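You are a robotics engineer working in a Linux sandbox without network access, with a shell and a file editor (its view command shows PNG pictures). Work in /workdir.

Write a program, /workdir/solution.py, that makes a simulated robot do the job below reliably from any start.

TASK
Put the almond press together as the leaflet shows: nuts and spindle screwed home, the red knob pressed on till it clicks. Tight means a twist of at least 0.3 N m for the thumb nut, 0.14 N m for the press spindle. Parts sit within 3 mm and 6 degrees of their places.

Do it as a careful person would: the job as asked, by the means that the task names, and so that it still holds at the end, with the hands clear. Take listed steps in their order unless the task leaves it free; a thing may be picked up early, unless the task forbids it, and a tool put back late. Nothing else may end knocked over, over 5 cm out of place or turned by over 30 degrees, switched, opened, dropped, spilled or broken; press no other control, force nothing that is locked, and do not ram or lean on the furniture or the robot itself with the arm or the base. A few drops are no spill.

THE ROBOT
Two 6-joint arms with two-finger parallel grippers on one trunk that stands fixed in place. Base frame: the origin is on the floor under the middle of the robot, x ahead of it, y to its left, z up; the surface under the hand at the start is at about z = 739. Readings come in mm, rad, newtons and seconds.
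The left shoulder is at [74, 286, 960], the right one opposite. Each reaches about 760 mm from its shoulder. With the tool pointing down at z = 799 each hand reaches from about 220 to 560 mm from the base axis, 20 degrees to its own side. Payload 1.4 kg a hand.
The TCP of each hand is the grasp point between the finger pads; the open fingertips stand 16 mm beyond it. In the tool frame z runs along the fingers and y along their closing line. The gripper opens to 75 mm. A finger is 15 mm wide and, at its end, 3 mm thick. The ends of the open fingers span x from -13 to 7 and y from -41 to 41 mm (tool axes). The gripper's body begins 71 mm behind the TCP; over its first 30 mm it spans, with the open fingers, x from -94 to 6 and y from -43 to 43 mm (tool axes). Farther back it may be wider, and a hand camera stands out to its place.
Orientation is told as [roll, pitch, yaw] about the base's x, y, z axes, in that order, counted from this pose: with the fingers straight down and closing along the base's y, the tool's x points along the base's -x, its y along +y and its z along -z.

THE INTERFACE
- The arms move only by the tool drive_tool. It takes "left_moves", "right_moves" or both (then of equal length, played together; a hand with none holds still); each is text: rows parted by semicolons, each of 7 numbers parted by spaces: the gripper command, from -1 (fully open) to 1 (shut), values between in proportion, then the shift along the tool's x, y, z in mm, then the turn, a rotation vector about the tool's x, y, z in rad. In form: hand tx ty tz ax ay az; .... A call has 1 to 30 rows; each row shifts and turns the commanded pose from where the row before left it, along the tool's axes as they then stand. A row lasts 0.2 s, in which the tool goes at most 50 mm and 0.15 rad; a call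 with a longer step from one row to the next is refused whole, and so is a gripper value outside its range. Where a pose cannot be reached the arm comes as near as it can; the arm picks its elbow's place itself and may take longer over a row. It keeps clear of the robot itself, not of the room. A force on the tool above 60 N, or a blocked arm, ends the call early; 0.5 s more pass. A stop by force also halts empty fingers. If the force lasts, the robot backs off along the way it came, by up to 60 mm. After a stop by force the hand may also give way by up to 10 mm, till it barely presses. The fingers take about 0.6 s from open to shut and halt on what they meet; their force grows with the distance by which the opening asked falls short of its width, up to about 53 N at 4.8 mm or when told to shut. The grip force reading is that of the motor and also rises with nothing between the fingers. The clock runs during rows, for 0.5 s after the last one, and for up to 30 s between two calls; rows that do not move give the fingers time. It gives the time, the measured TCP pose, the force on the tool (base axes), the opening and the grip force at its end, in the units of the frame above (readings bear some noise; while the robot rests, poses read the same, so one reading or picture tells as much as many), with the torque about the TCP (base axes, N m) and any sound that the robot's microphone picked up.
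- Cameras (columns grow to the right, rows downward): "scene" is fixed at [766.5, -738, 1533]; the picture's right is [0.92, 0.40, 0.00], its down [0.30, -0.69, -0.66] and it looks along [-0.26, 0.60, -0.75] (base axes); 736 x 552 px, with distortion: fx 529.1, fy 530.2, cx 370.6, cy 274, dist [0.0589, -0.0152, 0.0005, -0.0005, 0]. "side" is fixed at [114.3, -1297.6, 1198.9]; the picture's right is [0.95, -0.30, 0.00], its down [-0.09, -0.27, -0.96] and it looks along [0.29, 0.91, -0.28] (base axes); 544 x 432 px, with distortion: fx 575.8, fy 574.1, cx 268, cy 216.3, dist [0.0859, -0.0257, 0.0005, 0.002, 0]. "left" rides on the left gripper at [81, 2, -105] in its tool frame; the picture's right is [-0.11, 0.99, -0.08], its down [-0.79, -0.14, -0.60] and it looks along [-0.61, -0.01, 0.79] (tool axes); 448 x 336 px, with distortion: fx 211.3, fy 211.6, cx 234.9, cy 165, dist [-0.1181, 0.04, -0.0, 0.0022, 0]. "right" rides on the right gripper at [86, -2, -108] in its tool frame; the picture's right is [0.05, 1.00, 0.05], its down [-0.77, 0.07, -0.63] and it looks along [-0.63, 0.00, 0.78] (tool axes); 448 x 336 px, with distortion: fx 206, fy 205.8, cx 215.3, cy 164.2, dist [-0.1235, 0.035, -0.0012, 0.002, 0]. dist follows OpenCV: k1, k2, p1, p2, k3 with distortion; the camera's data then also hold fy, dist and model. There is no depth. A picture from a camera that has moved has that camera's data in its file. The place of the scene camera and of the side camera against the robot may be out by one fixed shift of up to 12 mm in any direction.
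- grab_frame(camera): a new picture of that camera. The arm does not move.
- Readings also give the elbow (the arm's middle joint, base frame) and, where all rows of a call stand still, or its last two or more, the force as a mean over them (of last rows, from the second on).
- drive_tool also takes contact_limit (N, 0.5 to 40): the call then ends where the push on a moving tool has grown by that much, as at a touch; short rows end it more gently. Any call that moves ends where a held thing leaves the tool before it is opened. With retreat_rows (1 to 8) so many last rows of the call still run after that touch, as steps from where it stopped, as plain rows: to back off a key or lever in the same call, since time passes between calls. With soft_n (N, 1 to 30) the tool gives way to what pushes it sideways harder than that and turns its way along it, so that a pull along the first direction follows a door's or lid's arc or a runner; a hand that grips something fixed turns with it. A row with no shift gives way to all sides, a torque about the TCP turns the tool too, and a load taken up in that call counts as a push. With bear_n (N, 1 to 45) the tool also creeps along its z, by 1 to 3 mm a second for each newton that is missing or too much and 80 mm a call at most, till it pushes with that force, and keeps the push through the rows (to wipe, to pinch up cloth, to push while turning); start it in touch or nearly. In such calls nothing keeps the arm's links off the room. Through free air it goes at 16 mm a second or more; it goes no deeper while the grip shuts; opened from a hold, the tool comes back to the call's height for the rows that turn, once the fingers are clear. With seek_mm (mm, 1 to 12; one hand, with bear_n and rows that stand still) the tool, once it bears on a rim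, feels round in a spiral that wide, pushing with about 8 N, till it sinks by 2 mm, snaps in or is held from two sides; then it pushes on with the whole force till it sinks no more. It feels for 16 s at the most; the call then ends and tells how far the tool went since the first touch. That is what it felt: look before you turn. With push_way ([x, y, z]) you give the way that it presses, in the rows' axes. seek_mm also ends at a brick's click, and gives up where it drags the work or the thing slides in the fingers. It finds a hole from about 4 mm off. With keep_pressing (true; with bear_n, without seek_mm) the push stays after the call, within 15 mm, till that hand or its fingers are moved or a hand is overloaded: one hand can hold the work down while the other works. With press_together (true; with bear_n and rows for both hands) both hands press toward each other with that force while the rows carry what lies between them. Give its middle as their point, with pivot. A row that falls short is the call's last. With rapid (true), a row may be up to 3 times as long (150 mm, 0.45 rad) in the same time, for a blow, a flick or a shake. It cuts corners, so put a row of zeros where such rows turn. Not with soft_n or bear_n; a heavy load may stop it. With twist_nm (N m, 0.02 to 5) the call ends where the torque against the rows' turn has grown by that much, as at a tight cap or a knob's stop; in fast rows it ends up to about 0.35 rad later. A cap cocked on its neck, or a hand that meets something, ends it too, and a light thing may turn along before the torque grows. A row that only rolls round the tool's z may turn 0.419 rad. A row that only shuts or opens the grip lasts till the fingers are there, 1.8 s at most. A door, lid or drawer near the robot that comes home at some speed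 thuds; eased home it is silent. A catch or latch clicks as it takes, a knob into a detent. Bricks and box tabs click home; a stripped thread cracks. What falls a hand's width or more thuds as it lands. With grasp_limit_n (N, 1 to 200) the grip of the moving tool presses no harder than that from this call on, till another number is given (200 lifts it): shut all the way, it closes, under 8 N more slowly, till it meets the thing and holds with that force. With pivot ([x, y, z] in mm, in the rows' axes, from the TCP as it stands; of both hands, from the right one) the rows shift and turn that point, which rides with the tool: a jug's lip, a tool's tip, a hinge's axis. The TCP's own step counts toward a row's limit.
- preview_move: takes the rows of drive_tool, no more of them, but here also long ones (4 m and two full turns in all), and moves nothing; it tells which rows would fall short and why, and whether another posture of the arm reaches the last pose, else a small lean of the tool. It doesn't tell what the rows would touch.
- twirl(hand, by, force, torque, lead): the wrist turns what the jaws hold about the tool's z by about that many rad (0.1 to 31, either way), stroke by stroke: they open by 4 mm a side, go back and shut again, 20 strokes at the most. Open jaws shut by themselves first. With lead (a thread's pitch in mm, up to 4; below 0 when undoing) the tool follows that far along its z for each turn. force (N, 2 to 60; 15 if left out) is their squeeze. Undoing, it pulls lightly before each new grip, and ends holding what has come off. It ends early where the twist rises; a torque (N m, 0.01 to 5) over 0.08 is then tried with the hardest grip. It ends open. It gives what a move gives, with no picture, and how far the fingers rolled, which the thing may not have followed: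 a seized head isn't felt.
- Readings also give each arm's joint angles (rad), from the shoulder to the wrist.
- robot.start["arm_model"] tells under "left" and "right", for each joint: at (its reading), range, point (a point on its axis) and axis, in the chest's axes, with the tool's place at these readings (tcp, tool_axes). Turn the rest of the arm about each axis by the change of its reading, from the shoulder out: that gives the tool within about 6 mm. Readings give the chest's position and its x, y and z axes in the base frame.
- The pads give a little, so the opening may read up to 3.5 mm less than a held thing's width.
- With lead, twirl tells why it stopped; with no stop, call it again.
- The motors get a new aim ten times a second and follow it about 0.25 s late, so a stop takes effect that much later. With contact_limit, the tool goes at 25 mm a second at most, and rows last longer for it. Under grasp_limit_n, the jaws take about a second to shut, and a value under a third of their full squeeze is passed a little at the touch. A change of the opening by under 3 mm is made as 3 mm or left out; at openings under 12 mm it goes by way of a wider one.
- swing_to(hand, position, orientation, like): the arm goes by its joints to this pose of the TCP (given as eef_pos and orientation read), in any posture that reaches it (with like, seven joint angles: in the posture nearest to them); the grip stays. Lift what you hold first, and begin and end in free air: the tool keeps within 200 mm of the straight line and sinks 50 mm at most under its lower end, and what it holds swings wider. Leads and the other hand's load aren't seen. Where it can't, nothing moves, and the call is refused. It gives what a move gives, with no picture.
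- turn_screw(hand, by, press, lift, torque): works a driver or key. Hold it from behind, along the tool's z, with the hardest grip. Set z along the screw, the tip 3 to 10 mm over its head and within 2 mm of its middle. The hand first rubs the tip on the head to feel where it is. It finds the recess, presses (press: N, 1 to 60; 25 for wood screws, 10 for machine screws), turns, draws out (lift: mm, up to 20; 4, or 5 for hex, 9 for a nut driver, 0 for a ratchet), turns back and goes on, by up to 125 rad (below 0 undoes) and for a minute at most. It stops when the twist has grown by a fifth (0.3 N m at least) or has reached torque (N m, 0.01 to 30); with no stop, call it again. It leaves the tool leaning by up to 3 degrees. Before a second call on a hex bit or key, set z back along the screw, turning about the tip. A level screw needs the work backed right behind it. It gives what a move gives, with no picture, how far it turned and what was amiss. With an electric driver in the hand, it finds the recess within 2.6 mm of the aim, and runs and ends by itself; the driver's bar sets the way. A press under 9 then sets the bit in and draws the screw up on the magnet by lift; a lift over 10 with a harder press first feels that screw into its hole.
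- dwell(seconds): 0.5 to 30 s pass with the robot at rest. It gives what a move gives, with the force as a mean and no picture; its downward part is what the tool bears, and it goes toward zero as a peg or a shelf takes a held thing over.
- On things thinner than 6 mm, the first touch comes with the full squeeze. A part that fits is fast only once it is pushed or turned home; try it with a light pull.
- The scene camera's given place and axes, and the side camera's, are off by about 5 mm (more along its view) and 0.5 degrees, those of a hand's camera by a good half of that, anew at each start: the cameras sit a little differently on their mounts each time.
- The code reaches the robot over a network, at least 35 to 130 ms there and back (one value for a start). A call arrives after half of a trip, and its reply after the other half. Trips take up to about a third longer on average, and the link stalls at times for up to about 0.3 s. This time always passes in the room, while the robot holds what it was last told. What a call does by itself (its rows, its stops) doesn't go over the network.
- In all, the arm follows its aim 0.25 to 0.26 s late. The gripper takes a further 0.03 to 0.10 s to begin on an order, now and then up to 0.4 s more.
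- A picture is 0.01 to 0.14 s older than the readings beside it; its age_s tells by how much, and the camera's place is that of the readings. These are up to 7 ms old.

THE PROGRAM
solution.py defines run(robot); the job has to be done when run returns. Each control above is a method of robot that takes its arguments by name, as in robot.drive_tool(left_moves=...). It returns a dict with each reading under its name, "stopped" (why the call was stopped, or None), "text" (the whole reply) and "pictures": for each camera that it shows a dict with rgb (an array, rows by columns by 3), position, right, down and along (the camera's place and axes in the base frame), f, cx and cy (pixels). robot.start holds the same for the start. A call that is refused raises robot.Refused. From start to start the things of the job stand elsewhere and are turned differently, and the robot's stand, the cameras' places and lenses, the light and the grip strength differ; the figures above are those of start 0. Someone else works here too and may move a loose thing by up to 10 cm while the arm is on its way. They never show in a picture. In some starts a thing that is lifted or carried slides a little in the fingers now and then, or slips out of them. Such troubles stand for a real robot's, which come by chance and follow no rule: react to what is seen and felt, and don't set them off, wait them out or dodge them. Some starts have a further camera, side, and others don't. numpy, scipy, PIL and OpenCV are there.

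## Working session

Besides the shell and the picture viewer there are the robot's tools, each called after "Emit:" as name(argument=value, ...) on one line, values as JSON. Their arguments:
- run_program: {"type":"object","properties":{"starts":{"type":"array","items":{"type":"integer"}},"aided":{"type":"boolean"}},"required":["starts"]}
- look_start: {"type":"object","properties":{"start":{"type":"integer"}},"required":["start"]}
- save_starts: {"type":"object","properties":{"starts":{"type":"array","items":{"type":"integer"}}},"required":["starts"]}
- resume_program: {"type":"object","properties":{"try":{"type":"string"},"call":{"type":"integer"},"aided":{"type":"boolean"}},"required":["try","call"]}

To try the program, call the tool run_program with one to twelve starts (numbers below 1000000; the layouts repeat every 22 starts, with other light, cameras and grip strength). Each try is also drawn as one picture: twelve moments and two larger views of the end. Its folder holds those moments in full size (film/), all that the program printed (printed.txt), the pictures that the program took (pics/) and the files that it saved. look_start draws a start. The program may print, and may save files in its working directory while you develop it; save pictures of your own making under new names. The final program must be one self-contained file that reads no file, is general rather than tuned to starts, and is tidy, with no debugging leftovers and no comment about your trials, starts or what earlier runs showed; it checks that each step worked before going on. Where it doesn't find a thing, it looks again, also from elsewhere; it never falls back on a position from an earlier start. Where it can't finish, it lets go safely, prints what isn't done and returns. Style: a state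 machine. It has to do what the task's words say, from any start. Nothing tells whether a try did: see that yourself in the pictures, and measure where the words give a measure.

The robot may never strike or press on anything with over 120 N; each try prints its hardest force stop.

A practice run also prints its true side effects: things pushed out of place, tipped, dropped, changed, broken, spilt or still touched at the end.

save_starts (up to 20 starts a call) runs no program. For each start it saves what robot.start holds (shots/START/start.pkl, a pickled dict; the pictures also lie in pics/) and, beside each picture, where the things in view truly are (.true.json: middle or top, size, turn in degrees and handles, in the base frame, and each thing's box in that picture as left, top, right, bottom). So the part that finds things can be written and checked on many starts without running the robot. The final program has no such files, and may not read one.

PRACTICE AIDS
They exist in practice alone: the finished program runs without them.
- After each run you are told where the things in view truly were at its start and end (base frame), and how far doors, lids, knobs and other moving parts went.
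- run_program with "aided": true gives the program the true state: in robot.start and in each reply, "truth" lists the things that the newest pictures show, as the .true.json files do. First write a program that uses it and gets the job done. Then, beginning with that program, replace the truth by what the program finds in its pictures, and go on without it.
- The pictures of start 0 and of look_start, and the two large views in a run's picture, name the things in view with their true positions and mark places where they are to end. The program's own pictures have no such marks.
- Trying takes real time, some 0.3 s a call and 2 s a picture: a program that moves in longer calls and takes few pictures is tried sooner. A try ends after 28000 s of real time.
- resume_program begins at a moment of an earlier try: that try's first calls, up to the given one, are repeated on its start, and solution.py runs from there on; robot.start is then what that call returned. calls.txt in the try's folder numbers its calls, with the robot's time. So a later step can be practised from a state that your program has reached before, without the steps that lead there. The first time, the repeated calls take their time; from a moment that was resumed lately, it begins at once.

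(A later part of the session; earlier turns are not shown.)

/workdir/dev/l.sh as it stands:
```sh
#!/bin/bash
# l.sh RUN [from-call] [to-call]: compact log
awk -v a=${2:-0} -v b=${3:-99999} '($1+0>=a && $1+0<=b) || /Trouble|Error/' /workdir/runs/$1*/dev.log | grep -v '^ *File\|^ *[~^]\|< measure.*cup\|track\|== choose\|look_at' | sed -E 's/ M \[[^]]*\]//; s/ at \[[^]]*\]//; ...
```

Emit:
resume_program(try="015_start28", call=452, aided=true)

```text
start 28: the program ran to its end; ended at 1271 s after 116 calls; force stops 0; side effects: ap nut0 is still touched; picture: runs/018_start28/film.png
truly, at the start (base frame, mm): press base middle [478.0, -173.0, 841.0], turned 127.0 degrees; catch cup middle [481.0, 237.0, 758.0], turned -57.0 degrees; cup strainer middle [565.0, 2.0, 752.0], turned 59.0 degrees; drip pan middle [332.0, 109.0, 751.0], turned 13.0 degrees; sieve plate middle [325.0, 290.0, 749.0], turned -169.0 degrees; pulp basket middle [482.0, 110.0, 768.0], turned -165.0 degrees; press ram middle [620.0, 137.0, 772.0], turned -65.0 degrees; thrust cap middle [392.0, -374.0, 746.0], turned -10.0 degrees; press yoke middle [464.0, -473.0, 749.0], turned 101.0 degrees; spacer tube middle [586.0, -366.0, 795.0], turned 20.0 degrees; spacer tube middle [588.0, -430.0, 795.0], turned 163.0 degrees; press spindle middle [364.0, -485.0, 750.0], turned -67.0 degrees; press knob middle [660.0, -296.0, 747.0], turned -90.0 degrees; thumb nut middle [379.0, -530.0, 747.0], turned 102.0 degrees; thumb nut middle [302.0, -390.0, 747.0], turned -47.0 degrees; spindle holder middle [588.0, -430.0, 754.0], turned -89.0 degrees
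truly, at the end (base frame, mm): press base middle [387.0, -112.0, 841.0], turned 118.0 degrees; catch cup middle [443.0, -85.0, 779.0], turned -20.0 degrees; cup strainer middle [443.0, -84.0, 795.0], turned 86.0 degrees; drip pan middle [376.0, -118.0, 824.0], turned 117.0 degrees; sieve plate middle [359.0, -128.0, 827.0], turned -169.0 degrees; pulp basket middle [358.0, -127.0, 851.0], turned 152.0 degrees; press ram middle [358.0, -128.0, 855.0], turned -99.0 degrees; thrust cap middle [358.0, -128.0, 886.0], turned 28.0 degrees; press yoke middle [357.0, -128.0, 926.0], turned -63.0 degrees; spacer tube middle [321.0, -60.0, 864.0], turned 62.0 degrees; spacer tube middle [392.0, -196.0, 864.0], turned 177.0 degrees; press spindle middle [365.0, -485.0, 750.0], turned -66.0 degrees; press knob middle [660.0, -296.0, 747.0], turned -90.0 degrees; thumb nut middle [321.0, -60.0, 938.0], turned 41.0 degrees; thumb nut middle [392.0, -196.0, 946.0], turned 28.0 degrees
ing>", line 28, in send
  File "solution.py", line 811, in send
    raise Trouble(f"the {self.side} arm stopped: {reply['stopped'] or 'out of reach'}")
<run_path>.Trouble: the right arm stopped: stopped in row 25 (right hand): the held thing left the tool; the commanded pose is now the measured one
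```

```bash
cd /workdir; dev/l.sh 018 | sed '/END/q' | head -110
```

```text
 452 979 RESUME /workdir/ck/978.7_167_-16_1076_332_-72_989.pkl 978.7_167_-16_1076_332_-72_989
 452 979 == screw nut (ck 452) 
 453 984 AIM? [-1.3 -23.8 -1.8 -111. 40.9 -6.7] {}
 455 992 AIM? [-4. 30.4 16.8 161.9 -1. 32.2] {}
 459 997 AIM? [-2. 26.1 21.7 174.2 3.5 43.4] {}
 460 1000 AIM? [-2.8 18.3 13.6 147.1 -1.1 37.9] {'grasp_limit_n': 12}
 461 1006 AIM? [-6.7 -53.7 4.7 -199.7 -18.6 71.8] {}
 462 1008 [drive_tool] right hand out of reach, approached as far as the arm can: row 1 (row 1: the arm can't take that pose from this posture; short by 0.0 mm and 0.07 r
 462 1008 AIM? [-10.9 -44. 33.5 -28. 24.3 35.6] {'grasp_limit_n': 200.0}
 464 1015 AIM? [10. -33.4 -17.4 -192.1 3.3 -58.7] {}
 465 1015 < stroke left 6.7 true [937.0, 954.0] yaw 19.0 tilt 0 base [387.0, -113.0] 117.0
 466 1018 AIM? [8.7 -33.5 -18.1 -177.4 15.7 -40.9] {'grasp_limit_n': 12}
 467 1024 AIM? [-4.5 -37.5 -12.4 -188. -30.4 67.5] {}
 468 1026 [drive_tool] right hand out of reach, approached as far as the arm can: row 1 (row 1: the arm can't take that pose from this posture; short by 0.0 mm and 0.07 r
 468 1026 AIM? [-17.8 -32.6 16. -21.1 28.7 35.4] {'grasp_limit_n': 200.0}
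 470 1033 AIM? [8.8 -31.9 -20. -190.1 20.3 -64.4] {}
 471 1033 < stroke left 6.0 true [936.0, 953.0] yaw -162.0 tilt 0 base [387.0, -113.0] 117.0
 472 1036 AIM? [6.4 -29.3 -15.8 -168.4 5.5 -28.8] {'grasp_limit_n': 12}
 473 1043 AIM? [-3.2 -37.3 -15.4 -193.4 -35.7 67.1] {}
 474 1045 [drive_tool] right hand out of reach, approached as far as the arm can: row 1 (row 1: the arm can't take that pose from this posture; short by 0.0 mm and 0.07 r
 474 1045 AIM? [-17.8 -28.7 14. -13.4 26. 34.9] {'grasp_limit_n': 200.0}
 476 1052 AIM? [7.4 -38.3 -20.9 -236.9 27.4 -48.9] {}
 477 1052 < stroke left 5.4 true [936.0, 952.0] yaw 18.0 tilt 0 base [387.0, -113.0] 117.0
 478 1056 AIM? [6.9 -34.4 -19.4 -186.9 9.7 -35.1] {'grasp_limit_n': 12}
 480 1063 AIM? [-5.1 -34. -14.9 -202.1 -13.8 61.5] {}
 481 1064 [drive_tool] right hand out of reach, approached as far as the arm can: row 1 (row 1: the arm can't take that pose from this posture; short by 0.0 mm and 0.052 
 481 1064 AIM? [-10.3 -28.6 13.1 -17.3 29.1 24.1] {'grasp_limit_n': 200.0}
 483 1072 AIM? [5.9 -31.6 -17.1 -193.1 15.9 -54.2] {}
 484 1072 < stroke left 4.6 true [935.0, 952.0] yaw -171.0 tilt 0 base [387.0, -113.0] 117.0
 485 1075 AIM? [7.7 -32.3 -24.1 -179.3 12.8 -34.8] {'grasp_limit_n': 12}
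 486 1082 AIM? [-5.2 -36.2 -14.2 -178. -20.1 52.3] {}
 487 1083 [drive_tool] right hand out of reach, approached as far as the arm can: row 1 (row 1: the arm can't take that pose from this posture; short by 0.0 mm and 0.052 
 487 1083 AIM? [-12.9 -28.8 12.3 -8.7 29.3 30.3] {'grasp_limit_n': 200.0}
 489 1090 AIM? [8. -33.6 -9.4 -203.3 15.6 -63.3] {}
 490 1090 < stroke left 3.9 true [934.0, 951.0] yaw -4.0 tilt 0 base [387.0, -113.0] 117.0
 491 1094 AIM? [9.9 -35.8 -15.5 -193.7 16.1 -39.2] {'grasp_limit_n': 12}
 493 1101 AIM? [-7.8 -37.6 -21.7 -189.7 -16. 59.4] {}
 494 1103 [drive_tool] right hand out of reach, approached as far as the arm can: row 1 (row 1: the arm can't take that pose from this posture; short by 0.0 mm and 0.052 
 494 1103 AIM? [-13.9 -27.8 9.2 -19. 25.8 25. ] {'grasp_limit_n': 200.0}
 496 1110 AIM? [13.1 -32. -19. -196.7 -5.3 -67. ] {}
 497 1110 < stroke left 3.3 true [934.0, 950.0] yaw 162.0 tilt 0 base [387.0, -113.0] 117.0
 498 1113 AIM? [7. -29.8 -14.5 -162. 16.6 -31.8] {'grasp_limit_n': 12}
 499 1120 AIM? [-4.7 -34.8 -20.4 -211.6 -29.6 56.5] {}
 500 1121 [drive_tool] right hand out of reach, approached as far as the arm can: row 1 (row 1: the arm can't take that pose from this posture; short by 0.0 mm and 0.052 
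 500 1121 AIM? [-13.6 -29.6 13.2 -11.8 19.8 27.2] {'grasp_limit_n': 200.0}
 502 1128 AIM? [6.5 -35.5 -4.8 -172.9 17.8 -57.8] {}
 503 1128 < stroke left 2.6 true [933.0, 950.0] yaw -28.0 tilt 0 base [387.0, -113.0] 117.0
 504 1131 AIM? [7.7 -39. -13.9 -187.4 11.7 -38.5] {'grasp_limit_n': 12}
 506 1139 AIM? [-8.1 -38.6 -17. -191.7 -10.8 55.3] {}
 507 1140 [drive_tool] right hand out of reach, approached as far as the arm can: row 1 (row 1: the arm can't take that pose from this posture; short by 0.0 mm and 0.052 
 507 1140 AIM? [-14.2 -32.4 13.7 -20.8 24.6 27.8] {'grasp_limit_n': 200.0}
 509 1148 AIM? [10.2 -40.6 -21. -205.7 14.4 -68.1] {}
 510 1148 < stroke left 2.0 true [932.0, 949.0] yaw 139.0 tilt 0 base [387.0, -113.0] 118.0
 511 1151 AIM? [7.8 -35. -15.8 -176.2 13. -35.7] {'grasp_limit_n': 12}
 512 1157 AIM? [-8.4 -36.4 -16.9 -191.5 -12.8 63.6] {}
 513 1159 [drive_tool] right hand out of reach, approached as far as the arm can: row 1 (row 1: the arm can't take that pose from this posture; short by 0.0 mm and 0.052 
 513 1159 AIM? [-14.4 -28. 10.3 -16.3 28.3 28.9] {'grasp_limit_n': 200.0}
 515 1166 AIM? [4.6 -31.9 -10.4 -181.5 19.4 -60.7] {}
 516 1166 < stroke left 1.4 true [932.0, 949.0] yaw -55.0 tilt 0 base [387.0, -113.0] 118.0
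 517 1169 AIM? [7.1 -30. -18.5 -172.6 12.2 -33.5] {'grasp_limit_n': 12}
 518 1176 AIM? [-3.1 -45. -12.6 -204.2 -29.4 68.4] {}
 519 1177 [drive_tool] right hand out of reach, approached as far as the arm can: row 1 (row 1: the arm can't take that pose from this posture; short by 0.0 mm and 0.07 r
 519 1177 AIM? [-11.2 -31.4 21.2 -14.7 21.7 29.7] {'grasp_limit_n': 200.0}
 521 1185 AIM? [10.1 -37.2 -14.3 -189.5 5.4 -61.1] {}
 522 1185 < stroke left 0.6 true [931.0, 948.0] yaw 125.0 tilt 0 base [387.0, -112.0] 118.0
 523 1188 AIM? [7.1 -34.8 -14.6 -171.4 11. -32.2] {'grasp_limit_n': 12}
 525 1195 AIM? [-6.1 -38.7 -17.4 -190.2 -30.6 61.7] {}
 526 1196 [drive_tool] right hand out of reach, approached as far as the arm can: row 1 (row 1: the arm can't take that pose from this posture; short by 0.0 mm and 0.07 r
 526 1196 AIM? [-18.1 -30.4 13.3 -22.4 28.9 34.1] {'grasp_limit_n': 200.0}
 528 1204 AIM? [6. -41.2 -18.6 -212.9 34.2 -68.2] {}
 529 1204 < stroke left 0.1 true [931.0, 947.0] yaw -54.0 tilt 0 base [387.0, -113.0] 118.0
 530 1207 AIM? [9.3 -35.8 -15.8 -188.8 17.6 -36.6] {'grasp_limit_n': 12}
 532 1214 AIM? [-6.1 -35.8 -11.1 -181.3 -28.5 57.7] {}
 533 1216 [drive_tool] right hand out of reach, approached as far as the arm can: row 1 (row 1: the arm can't take that pose from this posture; short by 0.0 mm and 0.07 r
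 533 1216 AIM? [-18.8 -31.1 13.7 -16.5 27.2 30.5] {'grasp_limit_n': 200.0}
 535 1224 AIM? [6. -34.9 -16.1 -188.6 20.2 -63.7] {}
 536 1224 < stroke left -0.5 true [930.0, 947.0] yaw 126.0 tilt 0 base [387.0, -112.0] 118.0
 537 1227 AIM? [-7.1 34.4 11.3 196.1 4.4 53.5] {}
 538 1228 AIM? [-8.7 37.8 12.6 197.5 -16.5 30.4] {}
 539 1230 AIM? [-5. 24.2 5.2 214.3 -15.5 28.1] {'grasp_limit_n': 200.0}
 540 1231 AIM? [-3. 29.8 -3.2 190.2 -15. 36.5] {}
 541 1232 AIM? [-7.5 28.9 -6.8 206.6 -7. 32.2] {}
 542 1234 AIM? [-0.8 29.9 0.8 202.6 -17.4 31.1] {}
 543 1235 AIM? [-6.2 28.9 -4.1 210.6 -3.7 29.5] {}
 544 1236 AIM? [-5.9 20.9 3.3 209.5 1.2 28.1] {}
 545 1237 AIM? [-12. 22.4 -0.4 216.4 22.8 16.3] {}
 546 1239 AIM? [-4.4 23.8 -4.7 187.8 -15.3 19.8] {}
 547 1240 AIM? [-5.8 16. 5. 205.5 -3.8 14.8] {}
 549 1243 AIM? [-5. 14.3 -3.7 125.7 -21.4 15.4] {}
 550 1244 AIM? [1.3 -40.8 -11.7 -182.9 -25.3 23.8] {}
 551 1246 AIM? [-3.1 -17.6 0.3 -99.1 -7.8 22.6] {}
 552 1247 AIM? [-6.1 -47.7 -12. -200.8 -14. 19.6] {}
 553 1248 AIM? [-0.6 -43.5 -8.9 -196.4 -28.9 30.6] {}
 554 1250 AIM? [-6.6 -44.6 -13.6 -237.7 -17.5 25.2] {}
 555 1251 AIM? [-6. -46.3 -18.9 -256.3 -11.2 28.4] {}
 556 1252 AIM? [-6.8 -37.7 -22.6 -215. -7.7 33.6] {}
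 557 1253 AIM? [3.7 20.4 -1.2 189.6 29.5 -9.8] {}
 558 1254 AIM? [4.8 28.5 3.3 168. 22.2 -3.9] {'grasp_limit_n': 200.0}
 560 1259 AIM? [8.2 -40.6 -3.4 -195.8 3. -68.6] {}
 562 1259 < tighten 0.07 left -0.8 true [930.0, 947.0] yaw 79.0 tilt 0 base [387.0, -112.0] 118.0
562 0.19/0.05 0.23/0.05 0.26/0.09 0.19/0.11 0.20/0.06 0.19/0.07 0.19/0.10 0.18/0.10 0.16/0.12 0.20/0.12 0.20/0.14 0.16/0.10 0.20/0.10 0.17/0.11 0.18/0.08 0.15/0.09 0.17/0
 563 1263 AIM? [3.2 -31.7 -12.5 -158.6 12.8 -32.4] {'grasp_limit_n': 16}
 564 1270 [drive_tool] stopped in row 25 (right hand): the held thing left the tool; the commanded pose is now the measured one
 565 1271 Traceback (most recent call last):
 job.step()
 self.state = self.state()
 screwing.stroke(squeeze)
 try: r=f(*a,**k)
 self.roll(-STROKE, STROKE, sink=sink + 0.5)
 self.arm.follow(self.arm.through(poses), settle=0, touching=True)
```

```bash
cd /workdir && ls -la . src dev | head -120 && wc -l src/*.py
```

```text
.:
total 156
drwxr-xr-x 10 agent agent   4096 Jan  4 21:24 .
drwxr-xr-x 22 root  root    4096 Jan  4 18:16 ..
drwxr-xr-x  2 agent agent   4096 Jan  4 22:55 ck
drwxr-xr-x  3 agent agent   4096 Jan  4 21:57 dev
drwxr-xr-x  2 agent agent   4096 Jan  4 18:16 pics
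drwxr-xr-x 44 agent agent   4096 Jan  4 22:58 runs
drwxr-xr-x 22 agent agent   4096 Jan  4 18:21 shots
-rw-r--r--  1 agent agent 107987 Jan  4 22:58 solution.py
drwxr-xr-x  2 agent agent   4096 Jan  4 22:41 src
drwxr-xr-x  3 agent agent   4096 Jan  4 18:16 start0
drwxr-xr-x  2 agent agent   4096 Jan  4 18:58 v

dev:
total 2752
drwxr-xr-x  3 agent agent    4096 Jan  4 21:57 .
drwxr-xr-x 10 agent agent    4096 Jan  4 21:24 ..
drwxr-xr-x  2 agent agent    4096 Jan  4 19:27 __pycache__
-rw-r--r--  1 agent agent    1338 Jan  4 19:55 aids.py
-rw-r--r--  1 agent agent     381 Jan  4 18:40 build.py
-rw-r--r--  1 agent agent 2371831 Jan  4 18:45 cal.pkl
-rw-r--r--  1 agent agent  168254 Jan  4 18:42 cal_a.pkl
-rw-r--r--  1 agent agent  128163 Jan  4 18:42 cal_b.pkl
-rw-r--r--  1 agent agent    2308 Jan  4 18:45 dims.pkl
-rw-r--r--  1 agent agent     157 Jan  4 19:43 ed.py
-rw-r--r--  1 agent agent    3620 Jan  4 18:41 fit0.py
-rw-r--r--  1 agent agent    2898 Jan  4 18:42 fit1.py
-rw-r--r--  1 agent agent    3123 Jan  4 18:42 fit2.py
-rw-r--r--  1 agent agent    1638 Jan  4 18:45 fit3.py
-rw-r--r--  1 agent agent    1220 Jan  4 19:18 fit4.py
-rw-r--r--  1 agent agent    2483 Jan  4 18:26 geo.py
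-rw-r--r--  1 agent agent    1256 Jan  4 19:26 harness.py
-rw-r--r--  1 agent agent    2102 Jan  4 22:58 hooks.py
-rwxr-xr-x  1 agent agent     373 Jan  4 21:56 l.sh
-rw-r--r--  1 agent agent     277 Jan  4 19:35 lib.py
-rw-r--r--  1 agent agent     529 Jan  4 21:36 m.py
-rw-r--r--  1 agent agent     559 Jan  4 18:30 mont.py
-rw-r--r--  1 agent agent    1421 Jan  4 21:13 plot.py
-rw-r--r--  1 agent agent    2878 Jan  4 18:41 shapes_p.py
-rw-r--r--  1 agent agent     671 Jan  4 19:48 t_cache.py
-rw-r--r--  1 agent agent     861 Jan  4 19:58 t_cal.py
-rw-r--r--  1 agent agent    2067 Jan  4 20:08 t_find.py
-rw-r--r--  1 agent agent    1044 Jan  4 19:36 t_leaf.py
-rw-r--r--  1 agent agent    1005 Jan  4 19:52 t_maps.py
-rw-r--r--  1 agent agent    2252 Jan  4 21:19 t_plan.py
-rw-r--r--  1 agent agent     705 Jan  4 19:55 t_stats.py
-rw-r--r--  1 agent agent     808 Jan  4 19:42 t_zoom.py
-rw-r--r--  1 agent agent     403 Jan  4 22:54 x_e1.py
-rw-r--r--  1 agent agent    4557 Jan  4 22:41 x_job.py
-rw-r--r--  1 agent agent     882 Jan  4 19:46 x_survey.py
-rw-r--r--  1 agent agent    2565 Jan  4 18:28 xarm.py

src:
total 144
drwxr-xr-x  2 agent agent  4096 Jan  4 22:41 .
drwxr-xr-x 10 agent agent  4096 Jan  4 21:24 ..
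-rw-r--r--  1 agent agent  2379 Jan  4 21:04 00_head.py
-rw-r--r--  1 agent agent  6274 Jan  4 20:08 10_solids.py
-rw-r--r--  1 agent agent  3235 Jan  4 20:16 15_shapes.py
-rw-r--r--  1 agent agent 10369 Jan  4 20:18 20_picture.py
-rw-r--r--  1 agent agent  3249 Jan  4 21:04 30_belief.py
-rw-r--r--  1 agent agent  2854 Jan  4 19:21 35_kinematics.py
-rw-r--r--  1 agent agent 13461 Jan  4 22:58 40_arm.py
-rw-r--r--  1 agent agent  9706 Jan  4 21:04 50_world.py
-rw-r--r--  1 agent agent  4633 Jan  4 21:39 55_routes.py
-rw-r--r--  1 agent agent 13337 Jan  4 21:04 60_finding.py
-rw-r--r--  1 agent agent  4508 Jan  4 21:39 65_looking.py
-rw-r--r--  1 agent agent  5887 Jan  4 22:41 70_gripping.py
-rw-r--r--  1 agent agent  7345 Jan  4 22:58 75_handling.py
-rw-r--r--  1 agent agent  7243 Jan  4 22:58 80_arranging.py
-rw-r--r--  1 agent agent  4671 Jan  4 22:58 85_fastening.py
-rw-r--r--  1 agent agent  4247 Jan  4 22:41 90_job.py
   100 src/00_head.py
   137 src/10_solids.py
    47 src/15_shapes.py
   183 src/20_picture.py
    92 src/30_belief.py
    58 src/35_kinematics.py
   269 src/40_arm.py
   212 src/50_world.py
   101 src/55_routes.py
   250 src/60_finding.py
   104 src/65_looking.py
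   108 src/70_gripping.py
   159 src/75_handling.py
   128 src/80_arranging.py
   108 src/85_fastening.py
   109 src/90_job.py
  2165 total
```

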